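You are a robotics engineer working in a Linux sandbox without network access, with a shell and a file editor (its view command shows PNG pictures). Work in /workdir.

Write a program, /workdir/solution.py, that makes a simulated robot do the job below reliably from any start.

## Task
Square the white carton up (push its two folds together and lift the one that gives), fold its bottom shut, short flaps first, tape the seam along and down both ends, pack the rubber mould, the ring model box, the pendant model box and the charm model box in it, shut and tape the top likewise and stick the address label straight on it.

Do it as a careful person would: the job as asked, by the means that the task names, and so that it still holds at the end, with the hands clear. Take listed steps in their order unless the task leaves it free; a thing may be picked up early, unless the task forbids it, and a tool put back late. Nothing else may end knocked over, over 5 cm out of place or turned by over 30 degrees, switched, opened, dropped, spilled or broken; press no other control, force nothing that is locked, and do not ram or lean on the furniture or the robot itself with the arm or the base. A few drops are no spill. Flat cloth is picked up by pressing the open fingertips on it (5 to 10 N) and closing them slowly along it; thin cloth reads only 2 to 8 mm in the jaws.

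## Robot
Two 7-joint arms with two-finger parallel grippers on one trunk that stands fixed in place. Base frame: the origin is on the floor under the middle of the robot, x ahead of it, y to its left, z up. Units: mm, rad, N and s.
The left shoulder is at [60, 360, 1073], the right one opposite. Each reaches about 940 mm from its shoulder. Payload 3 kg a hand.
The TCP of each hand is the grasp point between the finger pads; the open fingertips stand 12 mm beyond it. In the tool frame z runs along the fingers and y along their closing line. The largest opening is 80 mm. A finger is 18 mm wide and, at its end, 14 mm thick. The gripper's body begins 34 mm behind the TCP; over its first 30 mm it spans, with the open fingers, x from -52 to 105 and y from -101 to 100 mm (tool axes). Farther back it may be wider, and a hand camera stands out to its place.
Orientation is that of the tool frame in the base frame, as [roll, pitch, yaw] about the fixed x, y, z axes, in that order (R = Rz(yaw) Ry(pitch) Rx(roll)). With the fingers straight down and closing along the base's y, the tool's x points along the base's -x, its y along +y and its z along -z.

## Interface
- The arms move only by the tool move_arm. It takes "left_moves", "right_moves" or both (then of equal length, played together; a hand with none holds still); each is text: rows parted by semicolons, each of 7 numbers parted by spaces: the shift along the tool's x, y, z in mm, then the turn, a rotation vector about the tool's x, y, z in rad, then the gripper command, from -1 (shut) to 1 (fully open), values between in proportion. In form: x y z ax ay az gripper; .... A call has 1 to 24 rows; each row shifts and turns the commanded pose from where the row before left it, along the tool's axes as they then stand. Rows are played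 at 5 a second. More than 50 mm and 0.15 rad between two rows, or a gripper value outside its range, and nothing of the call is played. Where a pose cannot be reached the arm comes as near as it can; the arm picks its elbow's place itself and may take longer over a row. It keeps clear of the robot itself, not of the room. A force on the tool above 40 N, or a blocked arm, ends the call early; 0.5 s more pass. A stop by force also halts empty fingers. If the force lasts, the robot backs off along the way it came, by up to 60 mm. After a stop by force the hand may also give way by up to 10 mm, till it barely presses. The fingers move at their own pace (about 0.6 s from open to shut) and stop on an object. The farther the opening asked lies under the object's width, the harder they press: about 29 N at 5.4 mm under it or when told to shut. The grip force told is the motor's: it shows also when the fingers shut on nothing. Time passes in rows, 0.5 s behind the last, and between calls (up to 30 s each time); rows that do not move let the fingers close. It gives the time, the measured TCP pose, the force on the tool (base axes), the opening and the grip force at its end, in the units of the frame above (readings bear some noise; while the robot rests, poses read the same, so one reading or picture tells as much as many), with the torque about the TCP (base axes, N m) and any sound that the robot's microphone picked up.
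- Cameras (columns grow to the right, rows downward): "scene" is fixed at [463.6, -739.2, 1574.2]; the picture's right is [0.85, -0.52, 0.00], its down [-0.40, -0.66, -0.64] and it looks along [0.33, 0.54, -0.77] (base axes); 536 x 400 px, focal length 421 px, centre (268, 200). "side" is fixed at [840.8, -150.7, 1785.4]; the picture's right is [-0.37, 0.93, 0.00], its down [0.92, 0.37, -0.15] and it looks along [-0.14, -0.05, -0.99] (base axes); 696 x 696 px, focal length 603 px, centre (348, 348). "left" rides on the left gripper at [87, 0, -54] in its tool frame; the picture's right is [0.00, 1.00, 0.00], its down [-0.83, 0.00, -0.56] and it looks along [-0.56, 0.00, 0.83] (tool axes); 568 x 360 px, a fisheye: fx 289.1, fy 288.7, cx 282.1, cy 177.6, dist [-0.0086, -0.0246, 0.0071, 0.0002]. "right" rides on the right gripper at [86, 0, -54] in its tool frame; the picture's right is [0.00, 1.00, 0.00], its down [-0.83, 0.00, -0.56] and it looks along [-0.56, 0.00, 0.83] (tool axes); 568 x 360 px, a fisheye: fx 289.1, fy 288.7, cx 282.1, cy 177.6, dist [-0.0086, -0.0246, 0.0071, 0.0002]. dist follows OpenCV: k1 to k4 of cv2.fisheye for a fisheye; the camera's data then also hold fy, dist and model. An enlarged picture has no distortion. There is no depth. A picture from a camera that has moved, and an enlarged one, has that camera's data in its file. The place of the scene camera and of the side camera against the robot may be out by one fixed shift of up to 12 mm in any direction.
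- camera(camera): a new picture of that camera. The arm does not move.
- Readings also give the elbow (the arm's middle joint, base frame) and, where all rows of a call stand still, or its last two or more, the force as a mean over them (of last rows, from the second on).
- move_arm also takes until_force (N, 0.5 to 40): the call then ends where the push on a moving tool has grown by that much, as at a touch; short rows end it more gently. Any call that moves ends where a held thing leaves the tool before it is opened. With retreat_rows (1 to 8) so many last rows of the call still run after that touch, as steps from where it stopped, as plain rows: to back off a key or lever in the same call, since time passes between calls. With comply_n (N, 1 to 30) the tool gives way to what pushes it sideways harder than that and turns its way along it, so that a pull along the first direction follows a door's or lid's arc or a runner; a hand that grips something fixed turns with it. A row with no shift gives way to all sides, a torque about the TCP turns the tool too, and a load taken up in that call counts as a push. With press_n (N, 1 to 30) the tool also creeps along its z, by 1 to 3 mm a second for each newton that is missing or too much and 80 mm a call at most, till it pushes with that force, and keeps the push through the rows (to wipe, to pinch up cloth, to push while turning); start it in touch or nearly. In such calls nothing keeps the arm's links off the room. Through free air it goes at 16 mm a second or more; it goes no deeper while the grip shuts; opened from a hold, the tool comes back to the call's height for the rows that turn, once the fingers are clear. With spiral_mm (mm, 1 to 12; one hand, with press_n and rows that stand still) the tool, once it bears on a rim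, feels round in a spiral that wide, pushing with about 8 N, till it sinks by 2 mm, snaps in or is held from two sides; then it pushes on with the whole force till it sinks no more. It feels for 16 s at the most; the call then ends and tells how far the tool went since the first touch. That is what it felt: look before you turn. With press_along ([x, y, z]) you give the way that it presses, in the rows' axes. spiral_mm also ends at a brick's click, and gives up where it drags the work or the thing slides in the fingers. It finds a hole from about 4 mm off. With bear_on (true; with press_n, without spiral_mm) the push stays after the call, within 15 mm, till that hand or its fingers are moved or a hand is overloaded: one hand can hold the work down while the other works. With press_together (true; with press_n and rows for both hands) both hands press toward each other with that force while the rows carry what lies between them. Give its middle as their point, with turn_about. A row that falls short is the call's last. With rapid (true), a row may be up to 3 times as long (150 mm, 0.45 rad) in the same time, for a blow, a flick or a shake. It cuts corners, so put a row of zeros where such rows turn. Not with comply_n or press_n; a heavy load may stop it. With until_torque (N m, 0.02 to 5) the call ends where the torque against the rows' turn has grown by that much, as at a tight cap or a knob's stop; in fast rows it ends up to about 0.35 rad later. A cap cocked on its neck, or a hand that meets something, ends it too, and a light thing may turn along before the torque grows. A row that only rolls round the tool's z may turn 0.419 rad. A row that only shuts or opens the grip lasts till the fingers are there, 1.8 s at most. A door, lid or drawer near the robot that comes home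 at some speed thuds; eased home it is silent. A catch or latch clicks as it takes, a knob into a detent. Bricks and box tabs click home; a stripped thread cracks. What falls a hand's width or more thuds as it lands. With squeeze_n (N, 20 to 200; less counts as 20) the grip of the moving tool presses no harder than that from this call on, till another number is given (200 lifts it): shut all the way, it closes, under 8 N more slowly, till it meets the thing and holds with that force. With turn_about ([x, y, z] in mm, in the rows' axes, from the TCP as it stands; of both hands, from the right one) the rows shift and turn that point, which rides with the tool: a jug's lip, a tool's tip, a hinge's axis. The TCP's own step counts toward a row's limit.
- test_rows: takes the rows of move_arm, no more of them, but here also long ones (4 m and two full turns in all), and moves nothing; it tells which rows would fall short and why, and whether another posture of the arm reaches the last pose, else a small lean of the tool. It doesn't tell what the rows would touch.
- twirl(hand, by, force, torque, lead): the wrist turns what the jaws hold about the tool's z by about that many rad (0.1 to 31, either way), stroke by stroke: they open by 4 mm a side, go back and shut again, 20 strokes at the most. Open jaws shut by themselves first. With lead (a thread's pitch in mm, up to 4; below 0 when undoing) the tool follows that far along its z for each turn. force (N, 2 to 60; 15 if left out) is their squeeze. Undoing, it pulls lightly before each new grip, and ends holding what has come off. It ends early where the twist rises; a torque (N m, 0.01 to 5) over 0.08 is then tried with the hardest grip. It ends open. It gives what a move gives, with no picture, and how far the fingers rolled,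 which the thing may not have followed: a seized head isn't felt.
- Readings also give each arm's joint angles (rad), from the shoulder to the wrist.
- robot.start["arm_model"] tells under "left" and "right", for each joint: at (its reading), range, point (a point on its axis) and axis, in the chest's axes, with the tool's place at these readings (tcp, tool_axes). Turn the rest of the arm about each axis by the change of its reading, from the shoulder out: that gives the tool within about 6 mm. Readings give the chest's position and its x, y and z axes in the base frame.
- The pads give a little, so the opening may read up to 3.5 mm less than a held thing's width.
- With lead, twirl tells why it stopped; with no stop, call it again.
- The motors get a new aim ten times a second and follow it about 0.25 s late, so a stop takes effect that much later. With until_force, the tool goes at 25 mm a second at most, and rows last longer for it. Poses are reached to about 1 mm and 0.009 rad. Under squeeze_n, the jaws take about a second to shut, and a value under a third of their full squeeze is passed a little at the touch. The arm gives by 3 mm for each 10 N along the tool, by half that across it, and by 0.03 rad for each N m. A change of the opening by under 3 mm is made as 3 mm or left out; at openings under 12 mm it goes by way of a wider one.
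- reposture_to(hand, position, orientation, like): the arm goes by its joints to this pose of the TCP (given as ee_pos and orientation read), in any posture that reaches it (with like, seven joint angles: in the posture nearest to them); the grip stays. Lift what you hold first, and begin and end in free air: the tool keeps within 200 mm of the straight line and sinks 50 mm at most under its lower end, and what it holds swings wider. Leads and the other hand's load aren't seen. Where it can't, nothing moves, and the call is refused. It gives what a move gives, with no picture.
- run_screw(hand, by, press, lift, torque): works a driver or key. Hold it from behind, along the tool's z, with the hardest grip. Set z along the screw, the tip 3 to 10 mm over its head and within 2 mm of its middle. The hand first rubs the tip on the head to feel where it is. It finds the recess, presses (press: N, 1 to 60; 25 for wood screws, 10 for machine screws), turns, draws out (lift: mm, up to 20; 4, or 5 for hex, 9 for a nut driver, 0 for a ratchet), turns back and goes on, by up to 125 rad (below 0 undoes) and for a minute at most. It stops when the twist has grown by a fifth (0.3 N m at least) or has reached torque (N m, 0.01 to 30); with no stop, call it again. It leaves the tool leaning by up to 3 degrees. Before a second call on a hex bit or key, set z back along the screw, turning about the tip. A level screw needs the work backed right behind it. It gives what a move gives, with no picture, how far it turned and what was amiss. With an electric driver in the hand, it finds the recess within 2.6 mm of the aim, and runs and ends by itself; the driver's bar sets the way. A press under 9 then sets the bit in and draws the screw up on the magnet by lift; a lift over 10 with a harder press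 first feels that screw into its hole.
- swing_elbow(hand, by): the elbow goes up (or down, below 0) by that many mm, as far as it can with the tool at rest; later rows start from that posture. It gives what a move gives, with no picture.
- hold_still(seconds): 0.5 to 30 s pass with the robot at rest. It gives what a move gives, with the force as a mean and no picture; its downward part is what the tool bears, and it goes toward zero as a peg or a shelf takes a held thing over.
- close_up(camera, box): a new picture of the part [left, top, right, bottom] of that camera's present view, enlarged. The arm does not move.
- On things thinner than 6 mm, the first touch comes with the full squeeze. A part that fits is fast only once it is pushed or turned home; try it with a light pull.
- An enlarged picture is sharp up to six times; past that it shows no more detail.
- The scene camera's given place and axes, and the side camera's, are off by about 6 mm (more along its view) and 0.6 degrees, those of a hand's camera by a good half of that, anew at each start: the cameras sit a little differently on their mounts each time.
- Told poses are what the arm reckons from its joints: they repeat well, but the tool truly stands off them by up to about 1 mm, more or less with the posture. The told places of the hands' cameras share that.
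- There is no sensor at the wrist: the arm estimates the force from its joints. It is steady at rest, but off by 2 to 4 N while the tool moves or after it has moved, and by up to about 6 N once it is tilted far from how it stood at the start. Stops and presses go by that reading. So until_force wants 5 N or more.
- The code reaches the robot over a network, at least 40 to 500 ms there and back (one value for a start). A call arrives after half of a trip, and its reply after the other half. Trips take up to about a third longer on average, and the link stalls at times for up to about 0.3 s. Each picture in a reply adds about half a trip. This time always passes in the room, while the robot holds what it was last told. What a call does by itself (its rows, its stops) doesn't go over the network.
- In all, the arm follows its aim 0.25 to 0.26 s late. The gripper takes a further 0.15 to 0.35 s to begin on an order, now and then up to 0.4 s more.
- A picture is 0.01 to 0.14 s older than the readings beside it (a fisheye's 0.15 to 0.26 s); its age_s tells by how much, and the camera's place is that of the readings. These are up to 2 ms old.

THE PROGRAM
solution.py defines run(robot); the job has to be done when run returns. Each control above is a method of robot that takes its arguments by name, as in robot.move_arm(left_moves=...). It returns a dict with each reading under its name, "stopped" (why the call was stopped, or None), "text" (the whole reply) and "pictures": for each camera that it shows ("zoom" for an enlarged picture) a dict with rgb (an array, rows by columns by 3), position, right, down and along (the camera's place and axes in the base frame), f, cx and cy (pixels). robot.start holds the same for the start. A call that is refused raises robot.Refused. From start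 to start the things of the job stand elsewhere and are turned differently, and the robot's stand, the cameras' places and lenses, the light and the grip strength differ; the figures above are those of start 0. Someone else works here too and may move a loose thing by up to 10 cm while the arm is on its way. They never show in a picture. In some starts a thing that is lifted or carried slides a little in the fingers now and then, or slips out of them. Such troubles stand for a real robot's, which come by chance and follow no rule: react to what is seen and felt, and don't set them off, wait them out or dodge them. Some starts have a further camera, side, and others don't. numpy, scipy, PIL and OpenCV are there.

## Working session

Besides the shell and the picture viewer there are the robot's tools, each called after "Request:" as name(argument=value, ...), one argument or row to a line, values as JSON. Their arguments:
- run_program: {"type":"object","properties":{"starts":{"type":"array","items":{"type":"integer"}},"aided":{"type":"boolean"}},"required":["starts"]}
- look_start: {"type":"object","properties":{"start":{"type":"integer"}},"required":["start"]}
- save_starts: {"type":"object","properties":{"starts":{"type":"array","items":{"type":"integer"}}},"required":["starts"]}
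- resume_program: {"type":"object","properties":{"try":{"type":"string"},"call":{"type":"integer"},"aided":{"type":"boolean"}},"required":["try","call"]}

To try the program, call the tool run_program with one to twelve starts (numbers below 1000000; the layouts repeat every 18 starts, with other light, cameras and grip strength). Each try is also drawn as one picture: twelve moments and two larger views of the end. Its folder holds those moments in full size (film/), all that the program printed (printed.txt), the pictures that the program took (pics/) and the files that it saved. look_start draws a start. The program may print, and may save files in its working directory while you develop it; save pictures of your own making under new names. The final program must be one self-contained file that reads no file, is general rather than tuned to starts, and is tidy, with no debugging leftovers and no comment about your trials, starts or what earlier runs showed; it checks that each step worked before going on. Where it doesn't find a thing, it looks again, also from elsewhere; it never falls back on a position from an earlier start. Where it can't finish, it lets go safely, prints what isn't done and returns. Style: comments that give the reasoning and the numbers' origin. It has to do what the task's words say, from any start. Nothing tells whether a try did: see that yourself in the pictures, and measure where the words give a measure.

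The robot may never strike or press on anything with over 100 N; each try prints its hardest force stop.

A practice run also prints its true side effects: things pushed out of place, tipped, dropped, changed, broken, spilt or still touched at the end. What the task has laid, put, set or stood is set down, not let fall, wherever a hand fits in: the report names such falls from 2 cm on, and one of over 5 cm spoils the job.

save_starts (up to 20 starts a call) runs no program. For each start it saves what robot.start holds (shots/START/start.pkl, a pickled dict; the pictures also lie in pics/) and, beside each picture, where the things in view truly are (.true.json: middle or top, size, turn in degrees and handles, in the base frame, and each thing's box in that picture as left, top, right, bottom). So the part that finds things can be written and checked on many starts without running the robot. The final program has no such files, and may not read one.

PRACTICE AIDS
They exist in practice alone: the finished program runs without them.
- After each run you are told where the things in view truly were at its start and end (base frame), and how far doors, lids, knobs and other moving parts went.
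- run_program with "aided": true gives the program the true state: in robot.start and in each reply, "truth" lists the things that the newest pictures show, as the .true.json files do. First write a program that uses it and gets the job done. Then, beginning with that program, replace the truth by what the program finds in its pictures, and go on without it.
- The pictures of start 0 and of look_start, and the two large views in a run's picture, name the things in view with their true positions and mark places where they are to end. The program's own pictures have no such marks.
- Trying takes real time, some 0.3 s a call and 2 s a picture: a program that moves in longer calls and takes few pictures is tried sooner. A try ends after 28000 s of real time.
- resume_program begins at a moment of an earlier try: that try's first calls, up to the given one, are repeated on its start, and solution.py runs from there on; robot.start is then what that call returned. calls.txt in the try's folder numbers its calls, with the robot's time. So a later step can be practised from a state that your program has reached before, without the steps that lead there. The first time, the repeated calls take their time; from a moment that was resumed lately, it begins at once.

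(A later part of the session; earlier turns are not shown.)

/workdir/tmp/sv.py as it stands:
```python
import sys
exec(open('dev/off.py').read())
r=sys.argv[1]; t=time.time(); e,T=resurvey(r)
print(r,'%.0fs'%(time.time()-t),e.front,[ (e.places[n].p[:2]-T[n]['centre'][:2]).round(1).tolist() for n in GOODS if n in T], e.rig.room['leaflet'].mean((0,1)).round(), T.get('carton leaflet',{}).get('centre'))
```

```bash
cd /workdir && cat dev/dbg.py dev/e1.py dev/mk.sh dev/sum.sh; ls runs/102_start49; grep -n "^#9[0-9][0-9]\|^#10[0-9][0-9]" runs/102_start49/log.txt | head -5
```

```text
# ---- development hooks (never part of the final program)
import builtins, pickle, time, traceback
np.set_printoptions(suppress=True,linewidth=200,precision=2)
def print(*a):
    with open('log.txt','a') as f: builtins.print(*a,file=f)
DBG={'n':0,'truth':{},'hop':False}
_note=Rig.note
def note(s,r):
    _note(s,r)
    if r.get('heard'): print('   heard',r['heard'])
    if r['stopped'] and 'as was asked' not in r['stopped']: print('   STOP',r['stopped'][:150])
    for k,v in r.items():
        if 'out of reach' in k: print('   !',k,v)
Rig.note=note
_hop=Rig.hop
def hop(s,h,q):
    was=s.joints(h); t=s.reading['time']; d=np.abs(q-s.joints(h)).max(); ok=_hop(s,h,q); e=np.abs(q-s.joints(h)).max()
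    if not ok or e>0.3 or DBG['hop'] or s.reading['time']-t>6: print('   hop',h,ok,'d%.2f err %.2f %.1fs'%(d,e,s.reading['time']-t),q,was,s.reading['text'][:s.reading['text'].find('time')][:200] if s.reading['time']-t>6 else '')
    return ok
Rig.hop=hop
_init=Rig.__init__
def init(s,robot):
    if 'arm_model' not in robot.start:
        r=robot.hold_still(seconds=0.5); pics=robot.start.get('pictures'); robot.start.update(r); robot.start.update(ARM); robot.start['pictures']=pics
    _init(s,robot); DBG['rig']=s
    for h in HANDS:
        if s.reading[h+'_finger_force']>15: s.jaws[h]=0
Rig.__init__=init
def st(tag,hs=HANDS):
    s=DBG['rig']; print(tag,'t=%.0f'%s.reading['time'],' | '.join('%s p%s F%s o%.1f'%(h[0],s.pose(h).p.round(1),s.force(h),s.opening(h)) for h in hs))
def tr(tag='',more=(),T=None):
    T={t['name']:t for t in (T or DBG['rig'].reading.get('truth') or [])}; DBG['truth'].update(T); o=[]
    for n,t in sorted(T.items()):
        if 'now' in t and 'carton' in n:
            if abs(t['now'])>.5 and 'back wall' not in n and not ('right wall' in n and 'white carton left wall' in T): o.append(''.join(w[0] for w in n.replace('back','K').split()[2:])+'=%g'%(round(t['now'],1 if 'wall' in n else 0)+0))
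        elif n=='white carton' or any(m in n for m in more): o.append('%s %s y%s t%s'%(n.split()[-1 if n=='white carton' else 0],[int(x) for x in t.get('centre',t.get('top'))],t['yaw'],t.get('tilt')))
    print('  T',tag,' '.join(o)); return DBG['truth']
def dproj(c,P):
    d=np.asarray(P,float)-c['position']; x,y,z=d@c['right'],d@c['down'],d@c['along']
    if c.get('model')=='fisheye':
        r=np.hypot(x,y)+1e-9; t=np.arctan2(r,z)
        return np.stack([c['cx']+c['f']*t*x/r,c['cy']+c['fy']*t*y/r],-1)
    return np.stack([c['cx']+c['f']*x/z,c['cy']+c['f']*y/z],-1)
def snap(cam,name=None,P=None,rad=220,more=()):
    robot=DBG['rig'].robot; r=robot.camera(camera=cam); p=r['pictures'][cam]; T=r.get('truth')
    if P is not None:
        uv=dproj(p,P); k=rad/norm(P-p['position'])*p['f']; H,W=p['rgb'].shape[:2]
        try: p=robot.close_up(camera=cam,box=[int(max(0,uv[0]-k)),int(max(0,uv[1]-k)),int(min(W,uv[0]+k)),int(min(H,uv[1]+k))])['pictures']['zoom']
        except Exception as e: print('zoom',e)
    if name:
        im=p['rgb'][:,:,::-1]; DBG['n']+=1; name='v%02d_%s'%(DBG['n'],name)
        cv2.imwrite(name+'.png',im[::-1,::-1] if cam in HANDS else im); pickle.dump(dict(p,poses={h:(DBG['rig'].pose(h).p,DBG['rig'].pose(h).R) for h in HANDS},truth=T),open(name+'.pkl','wb'))
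    return tr(name or '',more,T) if T else None
def campose(pos,target,right):
    al=unit(target-pos); r=unit(right-al*(right@al)); R=np.column_stack([r,np.cross(al,r),al])@np.array([[0,1,0],[-0.828,0,-0.561],[-0.561,0,0.828]])
    R=Rotation.from_matrix(R).as_matrix(); return Pose(pos-R@[86.5,0,-54],R)
def truecarton(up):
    T=DBG['truth']; c=vec(*T['white carton']['centre']); a=T['white carton']['yaw']; u=turn(Z,a)@X; w=np.cross(Z,u)*-up
    th=[t['now'] for n,t in T.items() if n.endswith(('left wall','right wall'))]; th=th[0] if th else 90
    m=c+76.75*(u*cos(th)+w*sin(th)); return spot(m[0],m[1],740,wrap(a+30,180)-30)
CONSTS=[OPEN,SHUT,ERECTING,FLIPPING,FILLING,ADDRESSING,*SEALING]
def plain(o):
    if isinstance(o,Pose): return ('@P',o.p,o.R)
    if isinstance(o,Thing): return ('@G',(o.colour,o.shape,o.bulk,o.detail),0)
    for i,w in enumerate(CONSTS):
        if o is w: return ('@C',i,0)
    if isinstance(o,tuple): return ('@T',[plain(v) for v in o],0)
    if isinstance(o,dict): return {k:plain(v) for k,v in o.items()}
    if isinstance(o,list): return [plain(v) for v in o]
    return o
def unplain(o):
    if isinstance(o,tuple) and len(o)==3 and isinstance(o[0],str) and o[0]=='@G': return Thing(*o[1])
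    if isinstance(o,tuple) and len(o)==3 and isinstance(o[0],str) and o[0]=='@P': return Pose(o[1],o[2])
    if isinstance(o,tuple) and len(o)==3 and isinstance(o[0],str): return CONSTS[o[1]] if o[0]=='@C' else tuple(unplain(o[1]))
    if isinstance(o,dict): return {k:unplain(v) for k,v in o.items()}
    if isinstance(o,list): return [unplain(v) for v in o]
    return o
SKIP={'robot','arms','reading','rig','eyes','planner','steps'}
def parts(job): return dict(job=job,rig=job.rig,eyes=job.eyes)
class Counted:
    def __init__(s,robot,n): s._r=robot; s.n=n; s.start=robot.start; s.Refused=robot.Refused
    def __getattr__(s,k):
        f=getattr(s._r,k)
        def g(**a):
            r=f(**a); s.n+=1; return r
        return g
_site=Planner.site
def site(s,*a):
    t=time.time(); w,r=_site(s,*a); print('  site',r.p.round(),round(r.yaw),'same' if r is a[0] else '',w.onward,'%.0fs'%(time.time()-t)); return w,r
Planner.site=site
_shoot=Eyes.shoot
def shoot(s,h):
    r=s.rig.robot; got={}
    class R:
        def camera(_,**k): got.update(r.camera(**k)); return got
    s.rig.robot=R()
    try: p=_shoot(s,h)
    finally: s.rig.robot=r
    T=got.get('truth') or []; DBG['truth'].update({t['name']:t for t in T}); DBG['last']=T
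    for hand,(n,g) in DBG['job'].held.items():
        for t in T:
            if t['name'].endswith(n):
                b=THINGS[n].bulk.reshape(-1,3); print('  INHAND',n.split()[0],((s.rig.pose(hand)@g.inverse()).inverse()@vec(*t['centre'])-(b.min(0)+b.max(0))/2).round())
    if KEEP: pickle.dump(dict(got['pictures'][h],hand=h,truth=T,reading={k:v for k,v in s.rig.reading.items() if k not in('pictures','truth')},eyes=plain({k:v for k,v in vars(s).items() if k not in SKIP}),room=s.rig.room,load=s.rig.load),open('shot_%04d.pkl'%r.n,'wb'))
    return p
Eyes.shoot=shoot
_fit=fit; SH=[]
def fit(*a):
    r=_fit(*a); SH.append(int(100*r[1])); return r
_rec=Eyes.recognise
def recognise(s,n,*a,**k):
    SH.clear(); was=s.places.get(n); r=_rec(s,n,*a,**k); t=DBG['truth'].get({'carton':'white carton'}.get(n,n))
    if 'leaflet' in s.rig.room and len(a[0])<8 or r is None: print('  see',n.split()[0],'#%d'%s.rig.robot.n,r and '%s %.1f'%(r.p.round(1),r.yaw),'moved %.1f %.1f'%tuple(r.gap(was)*(1,57.3)) if r and was else '','q%d/%d'%(max(SH+[0]),len(SH)),*(('sk%.1f'%s.skew,s.upper.round(),truestate()) if n=='carton' and s.skew else ()),'true %s %s'%(t['centre'],t['yaw']) if t and n!='carton' else '')
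    return r
Eyes.recognise=recognise
KEEP=True; UNTIL=99
def after(job): pass
def run(robot):
    import base64,zlib
    ck=pickle.loads(zlib.decompress(base64.b64decode(CK))) if CK else dict(i=0,n=0,state={})
    robot=Counted(robot,ck['n'])
    try:
        job=Job(robot); DBG['job']=job
        for k,v in ck['state'].items(): vars(parts(job)[k]).update(unplain(v))
        for i,(name,step) in list(enumerate(job.steps))[ck['i']:UNTIL]:
            t=time.time(); print('==',i,name,'#%d'%robot.n,'t=%.0f'%job.rig.reading['time']); DBG['oops']=0
            if not job.attempt(step): job.leave_off(); print('GAVE UP',name); return
            pickle.dump(dict(i=i+1,n=robot.n,state={k:plain({a:b for a,b in vars(o).items() if a not in SKIP}) for k,o in parts(job).items()}),open('ck_%02d.pkl'%(i+1),'wb'))
        UNTIL<99 or job.leave_off(); after(job); print('DONE #%d'%robot.n,'t=%.0f'%job.rig.reading['time'])
    except Enough: print('ENOUGH')
    except Exception: print('#%d'%robot.n,''.join(l for l in traceback.format_exc().splitlines(True) if '^^' not in l and 'File' not in l)[-900:]); st('fail'); snap('scene','fail',DBG['job'].eyes.places['carton'].p if 'carton' in DBG['job'].eyes.places else None,350)

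def truestate():
    T={t['name']:t for t in DBG.get('last',[])}; W={n.split()[2]:t for n,t in T.items() if n.endswith(' wall')}
    if not T: return ''
    if 'white carton' in T: W['front']=T['white carton']
    c=[(vec(*W[a]['centre'])+W[b]['centre'])/2 for a,b in (('left','right'),('front','back')) if a in W and b in W]
    return 'TRUE %s y%s sk%s %s'%((np.mean(c,0).round(1) if c else None),T.get('white carton',{}).get('yaw'),[t['now'] for n,t in W.items() if n in('left','right')][:1],' '.join(''.join(w[0] for w in n.replace('back','K').split()[2:4])+str(round(t['now'])) for n,t in sorted(T.items()) if n.endswith('flap') and abs(t['now'])>.9))

def gr(tag):
    rig=DBG['rig']; c=DBG['job'].carton; f=lambda P:c.inverse()@P@GUN_GRIP.inverse(); a,m=f(rig.aim['right']),f(rig.pose('right'))
    print(tag,'aim',(a.p-LID*Z).round(),'dev',(m.p-a.p).round(1),'sw %.0f'%np.degrees(np.arctan2(-m.R[0,0],-m.R[2,0])),'F',(rig.force('right')@c.R).round(1),'o%.1f'%rig.opening('right'),'L',(rig.force('left')@c.R).round())

class Enough(BaseException): pass
OOPS=3
def oops():
    import sys
    job=DBG['job']; print('OOPS #%d'%job.rig.robot.n,sys.exc_info()[0].__name__,'/'.join('%s'%f.name for f in traceback.extract_tb(sys.exc_info()[2])[1:])); st('fail')
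    snap('scene','fail',job.eyes.places['carton'].p if 'carton' in job.eyes.places else None,350); DBG['oops']+=1
    if DBG['oops']>=OOPS: raise Enough

import sys
_move=Rig.move
def move(s,paths,*a,**k):
    r=_move(s,paths,*a,**k); f=sys._getframe(1); chain=[]
    while f: chain.append(f.f_code.co_name); f=f.f_back
    who=[c for c in chain if c not in('go','shift','move')]
    if 'grip' in who[:1] and 'pick' not in who[:2]: return r
    if 'draw_tape' in who and 'travel' not in who and list(paths)==['right']: gr(who[0])
    elif 'travel' not in who and 'hover' not in who: st('  .'+'<'.join(who[:1+(who[0] in('bear','touch','grip'))])+'!'*bool(r),list(paths))
    return r
Rig.move=move
_smooth=Job.smooth_label
def smooth(s):
    _smooth(s); g=s.carton@LABEL; print('  goal',g.p,g.yaw); snap('right','res',None,0,['address'])
Job.smooth_label=smooth
_aside=Job.set_aside
def aside(s,n,sw,hand_over=False): print('  aside',n,hand_over); return _aside(s,n,sw,hand_over)
Job.set_aside=aside
_taped=Eyes.taped
def taped(s,end,p):
    r=_taped(s,end,p); pts=np.linspace(vec(OUTER[0]*end,0,LID-4),vec(OUTER[0]*end,0,LID-96),47)+vec(0,-45,45)[:,None,None]*Y
    w=sample(p.shade,p.project(s.places['carton']@pts))@vec(0,1,-1)/1.5; print('  TAPED #%d'%s.rig.robot.n,end,r,''.join('#' if x>.35 else '.' for x in w[0]-w[1:].mean(0))); return r
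Eyes.taped=taped

_attempt=Job.attempt
def attempt(s,step):
    global print
    def pr(*a):
        _print(*a)
        if a[0]=='Trouble:': oops()
    print=pr
    try: return _attempt(s,step)
    finally: print=_print
_print=print; Job.attempt=attempt
OOPS=4
#!/bin/bash
# usage: mk.sh [run-prefix step]  -> builds solution.py with debug hooks (dev/e1.py may override); prints the call to resume from
cd /workdir; cat src/*.py dev/armdata.py dev/dbg.py dev/e1.py > solution.py
python3 - "$@" <<'P' 
import sys,glob,pickle,zlib,base64
ck=None
if len(sys.argv)>2:
    f=glob.glob(f'runs/{sys.argv[1]}*/ck_{int(sys.argv[2]):02d}.pkl'); f=sorted(f,key=len)[0]; raw=open(f,'rb').read(); ck=base64.b64encode(zlib.compress(raw)).decode(); print(f,'call',pickle.loads(raw)['n'])
open('solution.py','a').write('\nCK=%r\n'%ck)
P
python3 -m py_compile solution.py
#!/bin/bash
# usage: sum.sh run -> steps reached, troubles and surprises of each start
cd /workdir; for d in runs/$1*; do echo "# $d $(grep '^==' $d/log.txt | tail -1)"; awk '/^==/{s=$2} /^Trouble|^OOPS|STOP|DONE|GAVE|ENOUGH|Traceback|thud|   ! /{print s": "$0} /see .* None/{print s": "$0} /moved/{for(i=1;i<NF;i++) if($i=="moved" && ($(i+1)>18||$(i+2)>6)) print s": "$0}' $d/log.txt | cut -c1-${CUT:-150} | head -${HEAD:-14}; done; date
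calls.txt
ck_01.pkl
ck_02.pkl
ck_03.pkl
ck_04.pkl
ck_05.pkl
ck_06.pkl
ck_07.pkl
ck_08.pkl
ck_09.pkl
ck_10.pkl
ck_11.pkl
film
film.png
log.txt
pics
printed.txt
shot_0006.pkl
shot_0010.pkl
shot_0014.pkl
shot_0019.pkl
shot_0025.pkl
shot_0029.pkl
shot_0034.pkl
shot_0038.pkl
shot_0051.pkl
shot_0063.pkl
shot_0067.pkl
shot_0080.pkl
shot_0088.pkl
shot_0096.pkl
shot_0105.pkl
shot_0106.pkl
shot_0122.pkl
shot_0126.pkl
shot_0140.pkl
shot_0145.pkl
shot_0165.pkl
shot_0169.pkl
shot_0176.pkl
shot_0179.pkl
shot_0185.pkl
shot_0188.pkl
shot_0191.pkl
shot_0194.pkl
shot_0197.pkl
shot_0202.pkl
shot_0211.pkl
shot_0222.pkl
shot_0223.pkl
shot_0234.pkl
shot_0235.pkl
shot_0250.pkl
shot_0251.pkl
shot_0260.pkl
shot_0261.pkl
shot_0269.pkl
shot_0280.pkl
shot_0296.pkl
shot_0329.pkl
shot_0333.pkl
shot_0343.pkl
shot_0346.pkl
shot_0352.pkl
shot_0355.pkl
shot_0358.pkl
shot_0361.pkl
shot_0364.pkl
shot_0370.pkl
shot_0380.pkl
shot_0385.pkl
shot_0397.pkl
shot_0414.pkl
shot_0445.pkl
shot_0449.pkl
shot_0456.pkl
shot_0459.pkl
shot_0465.pkl
shot_0468.pkl
shot_0471.pkl
shot_0474.pkl
shot_0477.pkl
shot_0483.pkl
shot_0491.pkl
shot_0497.pkl
shot_0518.pkl
shot_0524.pkl
shot_0529.pkl
shot_0533.pkl
shot_0539.pkl
shot_0542.pkl
shot_0545.pkl
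shot_0548.pkl
shot_0551.pkl
shot_0557.pkl
shot_0565.pkl
shot_0573.pkl
shot_0586.pkl
shot_0598.pkl
shot_0608.pkl
shot_0622.pkl
shot_0630.pkl
shot_0648.pkl
shot_0659.pkl
shot_0671.pkl
shot_0694.pkl
shot_0701.pkl
shot_0714.pkl
shot_0724.pkl
shot_0734.pkl
shot_0748.pkl
shot_0755.pkl
shot_0768.pkl
shot_0780.pkl
shot_0792.pkl
shot_0815.pkl
shot_0818.pkl
shot_0822.pkl
shot_0828.pkl
shot_0837.pkl
shot_0838.pkl
shot_0849.pkl
shot_0850.pkl
shot_0861.pkl
shot_0862.pkl
shot_0876.pkl
shot_0877.pkl
shot_0886.pkl
shot_0887.pkl
shot_0896.pkl
shot_0907.pkl
shot_0926.pkl
shot_0948.pkl
shot_0953.pkl
shot_0957.pkl
shot_0963.pkl
shot_0970.pkl
shot_0977.pkl
shot_0982.pkl
shot_0993.pkl
shot_0997.pkl
shot_1003.pkl
shot_1011.pkl
shot_1021.pkl
shot_1024.pkl
shot_1030.pkl
shot_1033.pkl
shot_1036.pkl
shot_1046.pkl
shot_1049.pkl
shot_1058.pkl
shot_1062.pkl
shot_1068.pkl
shot_1075.pkl
shot_1085.pkl
shot_1088.pkl
shot_1098.pkl
shot_1101.pkl
solution.py
v01_fail.pkl
v01_fail.png
v02_fail.pkl
v02_fail.png
v03_fail.pkl
v03_fail.png
v04_fail.pkl
v04_fail.png
v05_fail.pkl
v05_fail.png
```

```bash
cd /workdir; awk '/^== 11/{f=1} f' runs/102_start49/log.txt | cut -c1-190 | head -120
```

```text
== 11 tape the top #887 t=1889
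  .grip<pick t=1893 r p[ 522.  -222.9 1024.4] F[-1.1 -0.1  0.8] o59.7
  see gun #896 [ 597.6 -522.7  739.9] -9.0 moved 1.1 0.2 q94/1 
  .pick t=1911 r p[ 641.9 -529.3  766.3] F[-1.4 -1.4  3.9] o59.7
  .grip<pick t=1913 r p[ 641.7 -529.3  766.3] F[-2.2 -1.5  6.1] o22.1
  .pick t=1915 r p[ 640.9 -530.2  895.5] F[ 0.3 -2.9 -5.6] o22.1
  INHAND gun [ 2.  1. -2.]
  see carton #907 [552.8 -43.6 789.6] -10.1 moved 3.8 0.6 q95/1 sk94.5 [85. 41. 83. 46.] TRUE [558. -44. 790.] y169.0 sk[88.9] Kt44 ft45 lt88 rt87 
  .draw_tape t=1940 l p[491.7 -32.5 866.2] F[-0.4 -0.6 10.8] o79.9
  .draw_tape t=1942 l p[491.7 -32.8 853.2] F[-0.1 -0.9 15.3] o69.0
draw aim [132.  -0. -60.] dev [-2.   2.8  0.2] sw 10 F [ 0.5 -0.6 -2.2] o22.1 L [-0. -1. 16.]
   heard rip, snap, rip
start_tape aim [83. -0. 13.] dev [ 6.3  0.7 -1.8] sw 21 F [ 4.3  0.2 -6.7] o26.4 L [-3. -1. 16.]
   heard rip
draw aim [88. -0.  9.] dev [ 9.1  4.3 13.2] sw 19 F [14.1  2.8 25.3] o24.4 L [-1. -2. 14.]
press_roller aim [89. -0. 13.] dev [7.5 4.2 9.5] sw 19 F [10.3  1.9 17.4] o24.4 L [-2. -1. 15.]
press_roller aim [91. -0. 17.] dev [5.9 3.4 6. ] sw 19 F [8.1 2.8 9.8] o24.4 L [-2. -1. 15.]
press_roller aim [91. -0. 18.] dev [5.3 3.3 4.6] sw 19 F [8.3 2.3 7.9] o24.4 L [-2. -1. 15.]
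draw aim [42.  2. 18.] dev [9.8 4.  5.3] sw 13 F [ 8.4  0.6 12.5] o30.4 L [-1. -2. 14.]
  .draw_tape t=1960 l p[565.6 -48.2 853. ] F[-15.    1.2  18.1] o69.6 | r p[ 753.3  -72.5 1034.7] F[ 1.9 -1.6  4.2] o30.4
  .draw_tape t=1965 l p[635.5  81.2 924.5] F[-0.7  1.2  0.8] o69.6
   heard rip
   heard rip, rip
draw aim [-102.    2.   18.] dev [-0.9  1.6  1.1] sw -15 F [ 2.7 -0.7  2.4] o22.1 L [-0.  2.  1.]
  INHAND gun [5. 0. 1.]
  see carton #926 [505.8 -35.7 789.6] -15.0 moved 127.7 4.9 q93/35 sk92.1 [90. 90. 90. 90.] TRUE [505. -34. 790.] y165.0 sk[88.9] Kb90 Kt90 ft90 lb90 lt90 
  .draw_tape t=1982 l p[496.2  29.3 857.9] F[-1.   0.6  1.4] o69.6
  .bear<draw_tape t=1983 l p[496.3  29.8 854.7] F[-1.9  0.2  5. ] o69.6
  .bear<draw_tape t=1984 l p[496.3  29.8 854.5] F[-3.9  1.1 15.4] o69.6
   heard rip, rip, rip
   ! right hand out of reach, approached as far as the arm can row 16 (row 16: joint 5 at its end (1 is at the shoulder); short by 8.0 mm and 0.035 rad)
Trouble: the right arm did not reach its pose
OOPS #931 Trouble <lambda>/tape/draw_tape/draw/go/move/move
fail t=1996 l p[496.4  29.8 854.5] F[-4.3  3.7 16.3] o69.6 | r p[265.4  14.4 994.9] F[ 0.6 -0.2 -4.5] o22.1
  T v02_fail carton [487, -109, 790] y165.0 t90 Kbf=90 Ktf=90 ftf=90 ltf=90 rbf=90 rtf=90 rw=88.9
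  .withdraw t=2001 l p[496.9  29.1 989.7] F[ 0.   1.6 -0.5] o69.6
   heard snap
  .put t=2018 r p[ 643.2 -529.2  806.1] F[ 1.2  0.1 -4. ] o22.1
  .touch<put! t=2023 r p[ 642.5 -529.7  773.3] F[ 0.8  1.4 -3.2] o22.1
  .put t=2027 r p[ 643.2 -528.8  831.7] F[-0.1  0.3 -0.6] o36.0
  .put t=2028 r p[ 599.7 -522.2  864.7] F[ 0.6  1.1 -0.4] o79.9
  see gun #948 [ 602.7 -526.2  739.9] -7.1 moved 6.1 1.9 q94/1 
  see carton #953 [504.1 -33.3 789.6] -14.9 moved 2.9 0.1 q98/1 sk91.2 [90. 90. 90. 90.] TRUE [505.  -33.8 790. ] y165.0 sk[88.9] Kb90 Kt90 fb90 ft90 lt90 rt90 
  see gun #957 [ 602.3 -527.8  739.9] -7.1 moved 1.7 0.0 q95/1 
  see feeder #963 [718.  112.8 739.9] 29.4 moved 0.3 0.0 q91/1 
  site [512. -40. 790.] -12  140 60s
   hop left True d0.52 err 0.05 32.5s [-1.24  1.17  1.99  2.01 -0.93  1.72  0.9 ] [-0.71  1.08  1.66  1.71 -1.06  1.59  1.02] 
  see carton #970 [503.6 -32.4 789.6] -15.0 moved 1.1 0.0 q98/1 sk91.1 [90. 90. 90. 90.] TRUE [505.  -33.8 790. ] y165.0 sk[88.9] Kb90 Kt90 fb90 ft90 lt90 rt90 
  .drag t=2097 r p[504.  -32.2 855.4] F[-3.4  0.6  0.1] o79.9
  .bear<drag t=2098 r p[504.1 -32.3 852.2] F[-2.9 -1.   3. ] o79.9
  .bear<drag t=2099 r p[504.1 -32.3 852.2] F[-4.4 -2.2  8.3] o79.9
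  .drag t=2101 r p[513.5 -38.7 852.2] F[-2.9  3.2  7.5] o79.5
  .drag t=2103 r p[513.3 -40.2 979.1] F[-0.3  0.9  0.9] o79.9
  see carton #977 [515.5 -39.1 789.6] -12.5 moved 3.1 0.5 q90/1 sk91.2 [90. 90. 90. 90.] TRUE [514.2 -40.2 790. ] y168.0 sk[88.9] Kb90 Kt90 fb90 ft90 lt90 rt90 
  .grip<pick t=2106 r p[513.4 -39.9 979.1] F[ 0.  -0.2  0.8] o60.1
  see gun #982 [ 603.8 -526.7  739.9] -7.1 moved 1.9 0.0 q92/1 
  .pick t=2115 r p[ 648.7 -531.1  766.6] F[0.3 1.6 1.8] o60.1
  .grip<pick t=2117 r p[ 648.5 -531.2  766.3] F[0.4 0.5 2. ] o22.1
  .pick t=2119 r p[ 647.2 -530.9  895.9] F[ 0.5 -1.  -5.7] o22.1
   STOP stopped (right hand): the held thing left the tool; the commanded pose is now the measured one
Trouble: stopped (right hand): the held thing left the tool; the commanded pose is now the measured one
OOPS #987 Trouble <lambda>/tape/travel/assume/hop/hop
fail t=2122 l p[ 421.5  376.4 1180. ] F[ 0.1 -4.5  0.6] o69.6 | r p[ 760.  -416.9 1053.6] F[ 1.4 -1.6 -4.3] o0.0
  T v03_fail carton [499, -116, 790] y168.0 t90
  see carton #993 [513.4 -40.1 789.6] -12.4 moved 2.3 0.1 q98/1 sk91.3 [90. 90. 90. 90.] TRUE [514.2 -40.2 790. ] y168.0 sk[88.9] Kb90 Kt90 fb90 ft90 lt90 rt90 
  see gun #997 [ 638.6 -530.5  739.9] -20.0 moved 35.0 12.9 q80/2 
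  see feeder #1003 [718.2 112.7 739.9] 29.3 moved 0.2 0.1 q93/1 
  site [513. -40. 790.] -12 same 140 66s
  .grip<pick t=2179 r p[ 420.8 -619.5 1180.3] F[-0.6  0.   0. ] o60.1
  see gun #1011 [ 646.4 -527.9  739.9] -19.5 moved 8.2 0.5 q72/5 
  .pick t=2196 r p[ 688.8 -542.4  766.9] F[-0.3  3.   3. ] o60.1
  .grip<pick t=2198 r p[ 688.4 -542.3  765.7] F[-0.3  1.6  1.9] o34.0
  .pick t=2200 r p[ 688.1 -542.3  896. ] F[-0.2  1.9 -4.6] o34.0
  .pick t=2206 r p[ 688.4 -542.5  767.1] F[-1.2  0.1 -0.8] o34.0
  .grip<pick t=2208 r p[ 688.3 -542.8  766.1] F[-0.4  0.2  0.3] o60.1
  .pick t=2209 r p[ 687.9 -542.5  895.3] F[-1.  0. -1.] o60.1
  see gun #1021 [ 659.1 -532.   739.9] -20.4 moved 13.3 0.9 q68/5 
  see gun #1024 [ 661.7 -532.3  739.9] -20.1 moved 2.6 0.3 q64/5 
  .pick! t=2224 r p[ 704.9 -547.5  781.2] F[0.2 1.  0.4] o60.1
  .pick t=2225 r p[ 704.1 -547.7  911.1] F[ 0.4 -0.4 -0.6] o60.1
  see gun #1030 None  q57/5 
  see gun #1033 [ 655.6 -535.5  739.9] -21.3 moved 6.8 1.2 q80/5 
  see gun #1036 [ 660.9 -532.2  739.9] -19.7 moved 6.2 1.6 q72/5 
  .pick t=2247 r p[ 702.9 -547.5  766.7] F[-0.2 -0.2  2.9] o60.1
  .grip<pick t=2249 r p[ 702.9 -547.6  766.4] F[0.5 0.1 1.2] o34.0
  .pick t=2251 r p[ 703.1 -546.7  896. ] F[ 0.4 -1.2 -4. ] o34.0
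  .pick t=2258 r p[ 702.9 -547.4  766.2] F[-1.  -1.5 -1.9] o34.0
  .grip<pick t=2259 r p[ 702.5 -547.   766.7] F[-0.9 -1.  -0.5] o60.1
  .pick t=2261 r p[ 702.3 -546.8  895.6] F[-0.3  0.8  0.1] o60.1
  see gun #1046 [ 671.5 -535.6  739.9] -20.5 moved 11.1 0.8 q69/5 
  see gun #1049 [ 671.2 -534.7  739.9] -19.9 moved 1.0 0.6 q66/5 
  .pick! t=2276 r p[ 713.8 -550.2  774.6] F[-1.3  0.2  0.6] o60.1
  .pick t=2278 r p[ 713.  -550.   903.9] F[ 1.4 -0.3 -0.6] o60.1
Trouble: the gun could not be picked up
OOPS #1052 Trouble <lambda>/tape/pick
fail t=2278 l p[ 420.7  379.8 1180.7] F[-0.4 -2.2 -0.3] o69.6 | r p[ 713.  -550.   903.9] F[ 1.4 -0.3 -0.6] o60.1
  T v04_fail carton [499, -116, 790] y168.0 t90
  .withdraw t=2282 r p[ 713.1 -550.7  990.1] F[-1.4  0.7 -1.9] o60.1
  see carton #1058 [513.3 -40.  789.6] -12.5 moved 0.1 0.1 q98/1 sk91.3 [90. 90. 90. 90.] TRUE [514.2 -40.2 790. ] y168.0 sk[88.9] Kb90 Kt90 fb90 ft90 lt90 rt90 
  see gun #1062 [ 671.5 -540.6  739.9] -21.2 moved 5.9 1.2 q83/1 
  see feeder #1068 [718.1 112.9 739.9] 29.3 moved 0.2 0.0 q93/1 
  site [513. -40. 790.] -13 same 140 68s
   hop left True d0.52 err 0.05 32.8s [-1.24  1.17  1.99  2.01 -0.93  1.72  0.91] [-0.71  1.08  1.66  1.71 -1.06  1.59  1.03] 
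  see gun #1075 [ 676.9 -537.6  739.9] -20.0 moved 6.1 1.2 q68/5 
  .pick t=2350 r p[ 718.6 -553.2  766.5] F[-0.4  0.6  0.9] o60.1
  .grip<pick t=2352 r p[ 718.6 -553.1  766.1] F[-0.7 -1.3  0.6] o34.0
  .pick t=2355 r p[ 717.8 -552.8  896. ] F[-0.4 -0.9 -5.8] o34.0
  .pick! t=2356 r p[ 719.  -552.5  890.7] F[-0.2  0.6 -3.9] o34.0
  .grip<pick t=2358 r p[ 718.2 -553.4  890.7] F[ 1.1 -0.8  2.8] o60.1
  .pick t=2359 r p[ 720.7 -554.8 1021. ] F[-0.8 -1.9  0.8] o60.1
  see gun #1085 [ 693.2 -544.   739.9] -19.9 moved 17.5 0.1 q64/5 
  see gun #1088 [ 695.  -545.5  739.9] -20.9 moved 2.3 1.0 q69/5 
  .pick t=2374 r p[ 736.1 -560.9  765.3] F[-0.5  1.   0. ] o60.1
  .grip<pick t=2376 r p[ 736.2 -561.2  765.7] F[-0.6  1.4  0.1] o34.3
  .pick t=2378 r p[ 735.9 -561.2  895.2] F[ 1.9 -1.1 -4.7] o34.0
  .pick! t=2380 r p[ 736.7 -561.5  891.2] F[ 1.9  0.3 -2.6] o34.0
  .grip<pick t=2381 r p[ 735.8 -561.4  891.6] F[0.1 1.  1.4] o60.1
  .pick t=2382 r p[ 736.3 -561.7 1020.6] F[-0.3  0.2 -1.6] o60.1
  see gun #1098 [ 710.7 -550.8  739.9] -20.5 moved 16.5 0.4 q64/5 
  see gun #1101 [ 712.3 -551.6  739.9] -21.1 moved 1.8 0.6 q68/5 
```

```bash
cd /workdir && awk '/^== 4/{f=1} /^== 5/{f=0} f' runs/102_start49/log.txt | cut -c1-190 | head -50; cat runs/102_start49/printed.txt | cut -c1-600 | head
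```

```text
== 4 tape the bottom #261 t=566
  .grip<pick t=573 r p[ 599.4 -275.8 1099.8] F[-1.  -1.3 -0.5] o60.1
  see gun #269 [ 589.9 -522.9  739.9] -8.9 moved 1.5 0.1 q94/1 
  .pick t=588 r p[ 633.7 -530.3  766.4] F[-1.6  0.7 -0.3] o60.1
  .grip<pick t=590 r p[ 633.7 -530.6  766.1] F[-1.4 -0.1  0. ] o22.1
  .pick t=592 r p[ 633.1 -529.9  895.5] F[ 0.  -0.7 -3.9] o22.1
  INHAND gun [ 2. -0. -3.]
  see carton #280 [ 600.6 -102.   863.9] -1.3 moved 0.4 0.2 q93/1 sk88.3 [87. 35. 87. 46.] TRUE [ 601.5 -101.   864. ] y-1.0 sk[88.3] Kb39 fb46 lb88 rb88 
  .draw_tape t=618 l p[ 538.  -101.   940.2] F[ 0.1 -0.1 11. ] o79.5
  .draw_tape t=620 l p[ 538.2 -101.5  927.4] F[-1.8  1.4 14.2] o68.6
draw aim [132.   0. -60.] dev [ 0.   3.4 -0.6] sw 10 F [-1.  -1.7 -1.2] o22.1 L [-2.  0. 14.]
   heard rip
start_tape aim [83. -0. 13.] dev [ 6.6  1.6 -3.8] sw 21 F [ 4.7 -2.8 -5.8] o25.7 L [-3.  0. 14.]
   heard rip
draw aim [88. -0.  9.] dev [-3.8  3.   3.8] sw 21 F [ 1.2 -1.8  6.1] o22.8 L [-2. -1. 14.]
   heard rip, rip
draw aim [40. -0.  9.] dev [-4.3  2.5  3.3] sw 16 F [ 1.6 -2.1  6.3] o23.1 L [-1. -1. 13.]
  .draw_tape t=634 l p[ 615.6 -104.4  926.7] F[-7.4 -0.3 15.9] o69.3 | r p[ 799.5 -102.4 1096.1] F[-3.8 -2.5 -1.5] o22.8
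  .draw_tape t=639 l p[663.9  32.7 998.3] F[-1.4  2.5  0. ] o69.6
   heard rip, rip, rip
   heard rip
draw aim [-100.   -0.    9.] dev [-2.6  4.9  0.4] sw -14 F [-1.7 -1.   2.6] o26.7 L [-1.  1.  1.]
  INHAND gun [  6. -12.   1.]
  see carton #296 None  q45/35 sk88.3 [90. 90. 90. 90.] TRUE [ 644.2 -101.5  886. ] y-1.0 sk[88.2] Kb90 fb90 lb90 rb90 
  .draw_tape t=656 l p[662.2 -41.9 931.3] F[-0.5  1.2  0.8] o69.6
  .bear<draw_tape t=657 l p[661.7 -41.7 928.3] F[-1.3  2.2  4.7] o69.3
  .bear<draw_tape t=658 l p[661.8 -41.9 928. ] F[-3.1  3.  10.5] o69.0
  .bear<draw_tape t=659 l p[661.8 -42.1 928. ] F[-3.5  3.2 12.4] o69.0
draw aim [-126.    0.  -10.] dev [-0.7  2.  -3. ] sw -70 F [-0.1  0.1 -3.6] o22.1 L [-3.  2. 12.]
bear aim [-124.    0.  -10.] dev [ 0.7  3.3 -1.6] sw -70 F [-0.7 -1.1 -3.8] o22.1 L [-3.  2. 12.]
bear aim [-122.   -0.  -10.] dev [ 0.9  2.8 -1.8] sw -70 F [-2.  -3.4 -4.5] o22.1 L [-4.  3. 13.]
bear aim [-120.    0.  -10.] dev [ 0.7  2.3 -1.2] sw -70 F [-2.7 -3.6 -4.9] o22.1 L [-3.  2. 12.]
bear aim [-118.   -0.  -10.] dev [ 0.7  3.2 -1.5] sw -70 F [-1.3 -1.8 -2.7] o22.1 L [-3.  2. 12.]
bear aim [-116.   -0.  -10.] dev [ 0.5  2.9 -0.7] sw -70 F [-2.7 -4.5 -3.1] o22.1 L [-3.  2. 12.]
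bear aim [-115.   -0.  -10.] dev [ 0.6  2.9 -1.5] sw -70 F [-3.6 -3.9 -3.5] o22.1 L [-3.  2. 12.]
bear aim [-114.   -0.  -10.] dev [-0.   2.5 -1.5] sw -70 F [-2.4 -3.1 -4.9] o22.1 L [-3.  2. 12.]
bear aim [-112.   -0.  -10.] dev [ 0.6  3.5 -1.2] sw -70 F [-2.2 -3.3 -4.5] o22.1 L [-3.  2. 12.]
draw aim [-106.   -0.  -58.] dev [-1.4  4.7 -3.9] sw -70 F [-5.3 -1.5 -2.8] o22.1 L [ 1.  2. 12.]
draw aim [-107.   -0.  -58.] dev [ 1.7  4.3 -1.8] sw -45 F [-2.4 -1.8 -6.1] o22.4 L [-1.  3. 13.]
draw aim [-107.   -0.  -58.] dev [ 1.1  4.6 -2.1] sw -41 F [-1.4 -1.  -5.6] o22.4 L [ 0.  3. 12.]
draw aim [-107.   -0.  -58.] dev [-1.3  4.8 -1.9] sw -38 F [-4.6 -1.7 -4.6] o22.4 L [ 0.  2. 12.]
draw aim [-107.   -0.  -58.] dev [-5.   6.5 -2.1] sw -34 F [-11.9  -1.6   1.5] o22.4 L [ 3.  1. 11.]
draw aim [-109.   -0.  -58.] dev [-4.9  5.9 -2.1] sw -32 F [-8.9 -1.6  0.5] o22.4 L [ 3.  2. 11.]
draw aim [-136.   -0.   70.] dev [ 1.5  2.5 -1.7] sw -20 F [-0.8 -1.  -3.6] o22.1 L [ 1.  3. 12.]
  .draw_tape t=693 l p[663.5  32.7 999.2] F[-1.4  0.   1.3] o69.6
   heard snap
  .put t=703 r p[ 632.6 -529.   806. ] F[-0.2 -2.3 -2.2] o22.1
  .touch<put! t=709 r p[ 632.3 -529.3  766.1] F[ 0.  -1.1 -1.9] o22.1
  .put t=711 r p[ 633.1 -529.   825.5] F[-0.7 -1.4 -0.9] o36.0
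  .put t=713 r p[ 592.2 -522.7  865.6] F[ 0.1 -1.8 -0.7] o79.9
```

```bash
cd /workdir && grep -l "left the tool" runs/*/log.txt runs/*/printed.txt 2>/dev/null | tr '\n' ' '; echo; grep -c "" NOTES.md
```

```text
runs/085_start11/log.txt runs/087_start18/log.txt runs/087_start19/log.txt runs/087_start22/log.txt runs/087_start24/log.txt runs/089_start19/log.txt runs/091_start24/log.txt runs/097_start44/log.txt runs/102_start41/log.txt runs/102_start49/log.txt 
58
```

View /workdir/runs/102_start49/v04_fail.png

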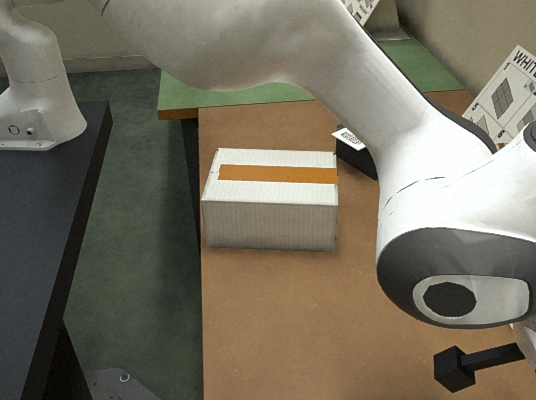

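```bash
cd /workdir && cat dev/sv.py; python3 dev/sv.py 102_start49 gun 220 982 997 1011 1033 1062 1101; for f in runs/085_start11 runs/087_start18 runs/087_start19 runs/087_start22 runs/087_start24 runs/089_start19 runs/091_start24 runs/097_start44 runs/102_start41; do echo $f; grep -B3 -A3 "STOP.*left the tool" $f/log.txt | cut -c1-170 | grep -v "^Trouble"; done
```

```text
"""sv.py run name half n... : crops of saved shots round a thing"""
import sys
exec(open('/workdir/dev/off.py').read())
e,ps=shots(sys.argv[1],*map(int,sys.argv[4:])); h=int(sys.argv[3]); ims=[]
for p in ps:
    c=p.project(p.eyes.places[[n for n in THINGS if n.startswith(sys.argv[2])][0]].p+10*Z); im=cv2.getRectSubPix(p.rgb[:,:,::-1].copy(),(2*h,2*h),tuple(map(float,c)))[::-1,::-1].copy()
    im=cv2.resize(im,(340,340)); cv2.putText(im,str(p.n),(2,14),0,.5,(0,0,255),1); ims.append(im)
grid(ims,min(4,len(ims)))
runs/085_start11
== 1 square the carton up #42 t=68
  site [548. -80. 740.] -102  [0.25 0.25 0.15 0.  ] 25s
  see rubber #50 [607.4 -11.4 739.9] -161.1 moved 1.1 0.1 q89/1 true [607.0, -11.0, 750.0] 109.0
   STOP stopped in row 5 (left hand): the held thing left the tool; the commanded pose is now the measured one
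OOPS #54 Trouble erect/bring/set_aside/pick/shift/go/move
fail t=105 l p[606.6 -11.2 860.9] F[ 0.8  1.5 -3.7] o35.1 | r p[ 420.4 -620.  1180.1] F[ 0.3 -0.8 -0.3] o80.1
runs/087_start18
  see carton #723 [ 611.  -161.3  789.8] -31.0 moved 2.0 0.3 q98/1 sk90.9 [90. 43. 89. 44.] TRUE [ 611.5 -161.5  790. ] y149.0 sk[88.9] Kb90 Kt44 ft45 lt87 rt87 
== 11 tape the top #723 t=1385
  see gun #731 [ 612.5 -754.7  740.1] 19.1 moved 1.3 0.2 q94/1 
   STOP stopped in row 6 (right hand): the held thing left the tool; the commanded pose is now the measured one
OOPS #735 Trouble tape/pick/shift/go/move
fail t=1406 l p[ 420.6  379.5 1180. ] F[0.7 1.2 0.7] o70.0 | r p[ 653.9 -740.4  899.5] F[-0.7 -1.1  2.2] o0.0
runs/087_start19
  site [ 594. -140.  790.] -23 same [0.25 0.25 0.   0.  ] 4s
   hop right True d0.61 err 0.08 6.4s [-1.68  0.13  1.14  2.06 -0.24  1.36 -0.47] [-1.93  0.74  1.62  1.95 -0.77  1.35 -0.04] 
  see pendant #601 [641.3 110.5 739.9] -1.8 moved 0.1 0.1 q90/1 true [639.0, 110.0, 755.0] 178.0
   STOP stopped in row 4 (left hand): the held thing left the tool; the commanded pose is now the measured one
OOPS #605 Trouble <lambda>/pack/set_aside/set_aside/pick/shift/go/move
fail t=1003 l p[641.4 110.2 847.6] F[ 0.6 -1.2 -1.7] o34.4 | r p[ 420.  -620.4 1180.5] F[1.6 0.9 0.8] o40.4
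runs/087_start22
draw aim [-107.    0.  -60.] dev [-3.9  2.3  1.2] sw -34 F [-3.5  5.9 -3.7] o23.1 L [ 7. -1. 10.]
draw aim [-110.    0.  -60.] dev [-2.7  1.7  1.3] sw -34 F [ 0.3  4.5 -4.1] o23.1 L [ 7. -1. 11.]
draw aim [-127.    0.   68.] dev [-1.   0.6  1.8] sw -20 F [ 1.4  7.1 -5.5] o22.1 L [ 5. -1. 10.]
   STOP stopped in row 4 (right hand): the held thing left the tool; the commanded pose is now the measured one
  see gun #453 [ 533.5 -591.3  739.7] 0.2 moved 27.7 5.4 q95/1 
  see carton #457 None  q52/25 sk87.7 [90. 90. 90. 90.] TRUE [ 751.5 -363.5  864. ] y80.0 sk[87.4] Kb53 fb48 lb89 rb89 
runs/087_start24
picked t=111 l p[504.4   1.3 900.4] F[ 1.3  0.8 -0.2] o50.6
  aside ring model box False 15.0 116
   heard thud
   STOP stopped (left hand): the held thing left the tool; the commanded pose is now the measured one
OOPS #55 Trouble erect/bring/set_aside/put/travel/assume/hop/hop
fail t=114 l p[613.7 131.6 894.5] F[18.9 24.3  2. ] o32.0 | r p[ 424.  -616.5 1180.4] F[ 0.  -0.4  2.8] o80.0
runs/089_start19
  see carton #460 [ 567.5 -261.2  789.3] -5.9 moved 3.5 0.3 q94/1 sk90.4 [-5. -4.  1.  3.] TRUE [ 568.  -260.5  790. ] y174.0 sk[88.9] Kt-1 fb90 ft1 rb90 
  see carton #468 [ 575.1 -260.6  789.3] -24.2 moved 2.4 0.2 q89/1 sk92.0 [-1. -2.  4. -0.] TRUE [ 577.5 -260.   790. ] y156.0 sk[88.9] Kt-1 fb90 lb90 
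  see rubber #476 [747.9 132.2 739.6] -28.4 moved 1.3 0.3 q89/1 true [746.0, 132.0, 750.0] 62.0
   STOP stopped in row 6 (left hand): the held thing left the tool; the commanded pose is now the measured one
OOPS #480 Trouble <lambda>/pack/set_aside/pick/shift/go/move
fail t=818 l p[728.6 142.2 867.6] F[ 0.  -1.1  0.3] o38.8 | r p[ 420.5 -621.  1180.4] F[ 0.3  0.4 -0.5] o40.4
runs/091_start24
  see charm #293 [780.7 230.1 740.3] -22.6 moved 0.3 0.1 q89/1 true [779.0, 230.0, 755.0] -22.0
  site [ 664. -147.  864.] -16 same [ 0.24  0.25  0.   40.  ] 77s
  see gun #300 [ 618.6 -667.9  740.3] 33.1 moved 0.7 0.4 q94/1 
   STOP stopped in row 6 (right hand): the held thing left the tool; the commanded pose is now the measured one
OOPS #304 Trouble tape/pick/shift/go/move
fail t=605 l p[ 420.3  379.8 1180.2] F[ 1.   0.7 -0.1] o70.0 | r p[ 655.4 -643.8  886.6] F[-0.6 -0.1  3.5] o0.0
runs/097_start44
  see charm #632 [694.7 110.5 740.3] 30.7 moved 0.9 1.1 q88/1 true [692.0, 110.0, 755.0] 31.0
  .pick t=1237 l p[710.6 119.6 766.7] F[ 0.5 -1.3  0.1] o79.6
  .grip<pick t=1240 l p[710.5 119.7 766.8] F[ 0.4 -1.3  0. ] o43.9
   STOP stopped in row 6 (left hand): the held thing left the tool; the commanded pose is now the measured one
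OOPS #636 Trouble <lambda>/pack/aside/set_aside/pick/shift/go/move/move
fail t=1242 l p[710.  120.3 897.5] F[-1.3 -2.6  0.8] o38.9 | r p[ 420.3 -620.3 1179.8] F[0.3 0.1 0.6] o60.5
runs/102_start41
  see ring #641 [679.5 312.7 739.6] -105.7 moved 2.4 0.1 q86/1 true [679.0, 312.0, 758.0] -106.0
  .pick t=1226 l p[679.9 312.8 770.1] F[-0.2  0.4  1.1] o79.5
  .grip<pick t=1228 l p[679.8 312.9 770.1] F[-0.2  0.4  1.2] o51.1
   STOP stopped in row 5 (left hand): the held thing left the tool; the commanded pose is now the measured one
OOPS #645 Trouble <lambda>/pack/aside/set_aside/pick/shift/go/move/move
fail t=1230 l p[679.6 312.7 869.5] F[ 0.2  0.2 -0.5] o38.1 | r p[ 419.7 -619.9 1179.5] F[1.1 0.  0.4] o79.9
--
  .pick t=1294 l p[689.8 309.7 900.1] F[-0.4  0.1 -1.8] o51.1
   hop left True d0.75 err 0.02 7.0s [ 0.37  0.44  0.27  1.46 -0.3   0.95  0.38] [ 0.36  0.48 -0.3   1.9   0.19  0.8   1.13] 
   heard thud
   STOP stopped (left hand): the held thing left the tool; the commanded pose is now the measured one
OOPS #689 Trouble <lambda>/pack/aside/set_aside/put/travel/assume/hop/hop
fail t=1310 l p[ 500.  -209.6  880. ] F[ 1.   0.7 -0.5] o40.0 | r p[ 420.7 -619.4 1180.1] F[ 1.8 -1.   1.1] o79.9
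```

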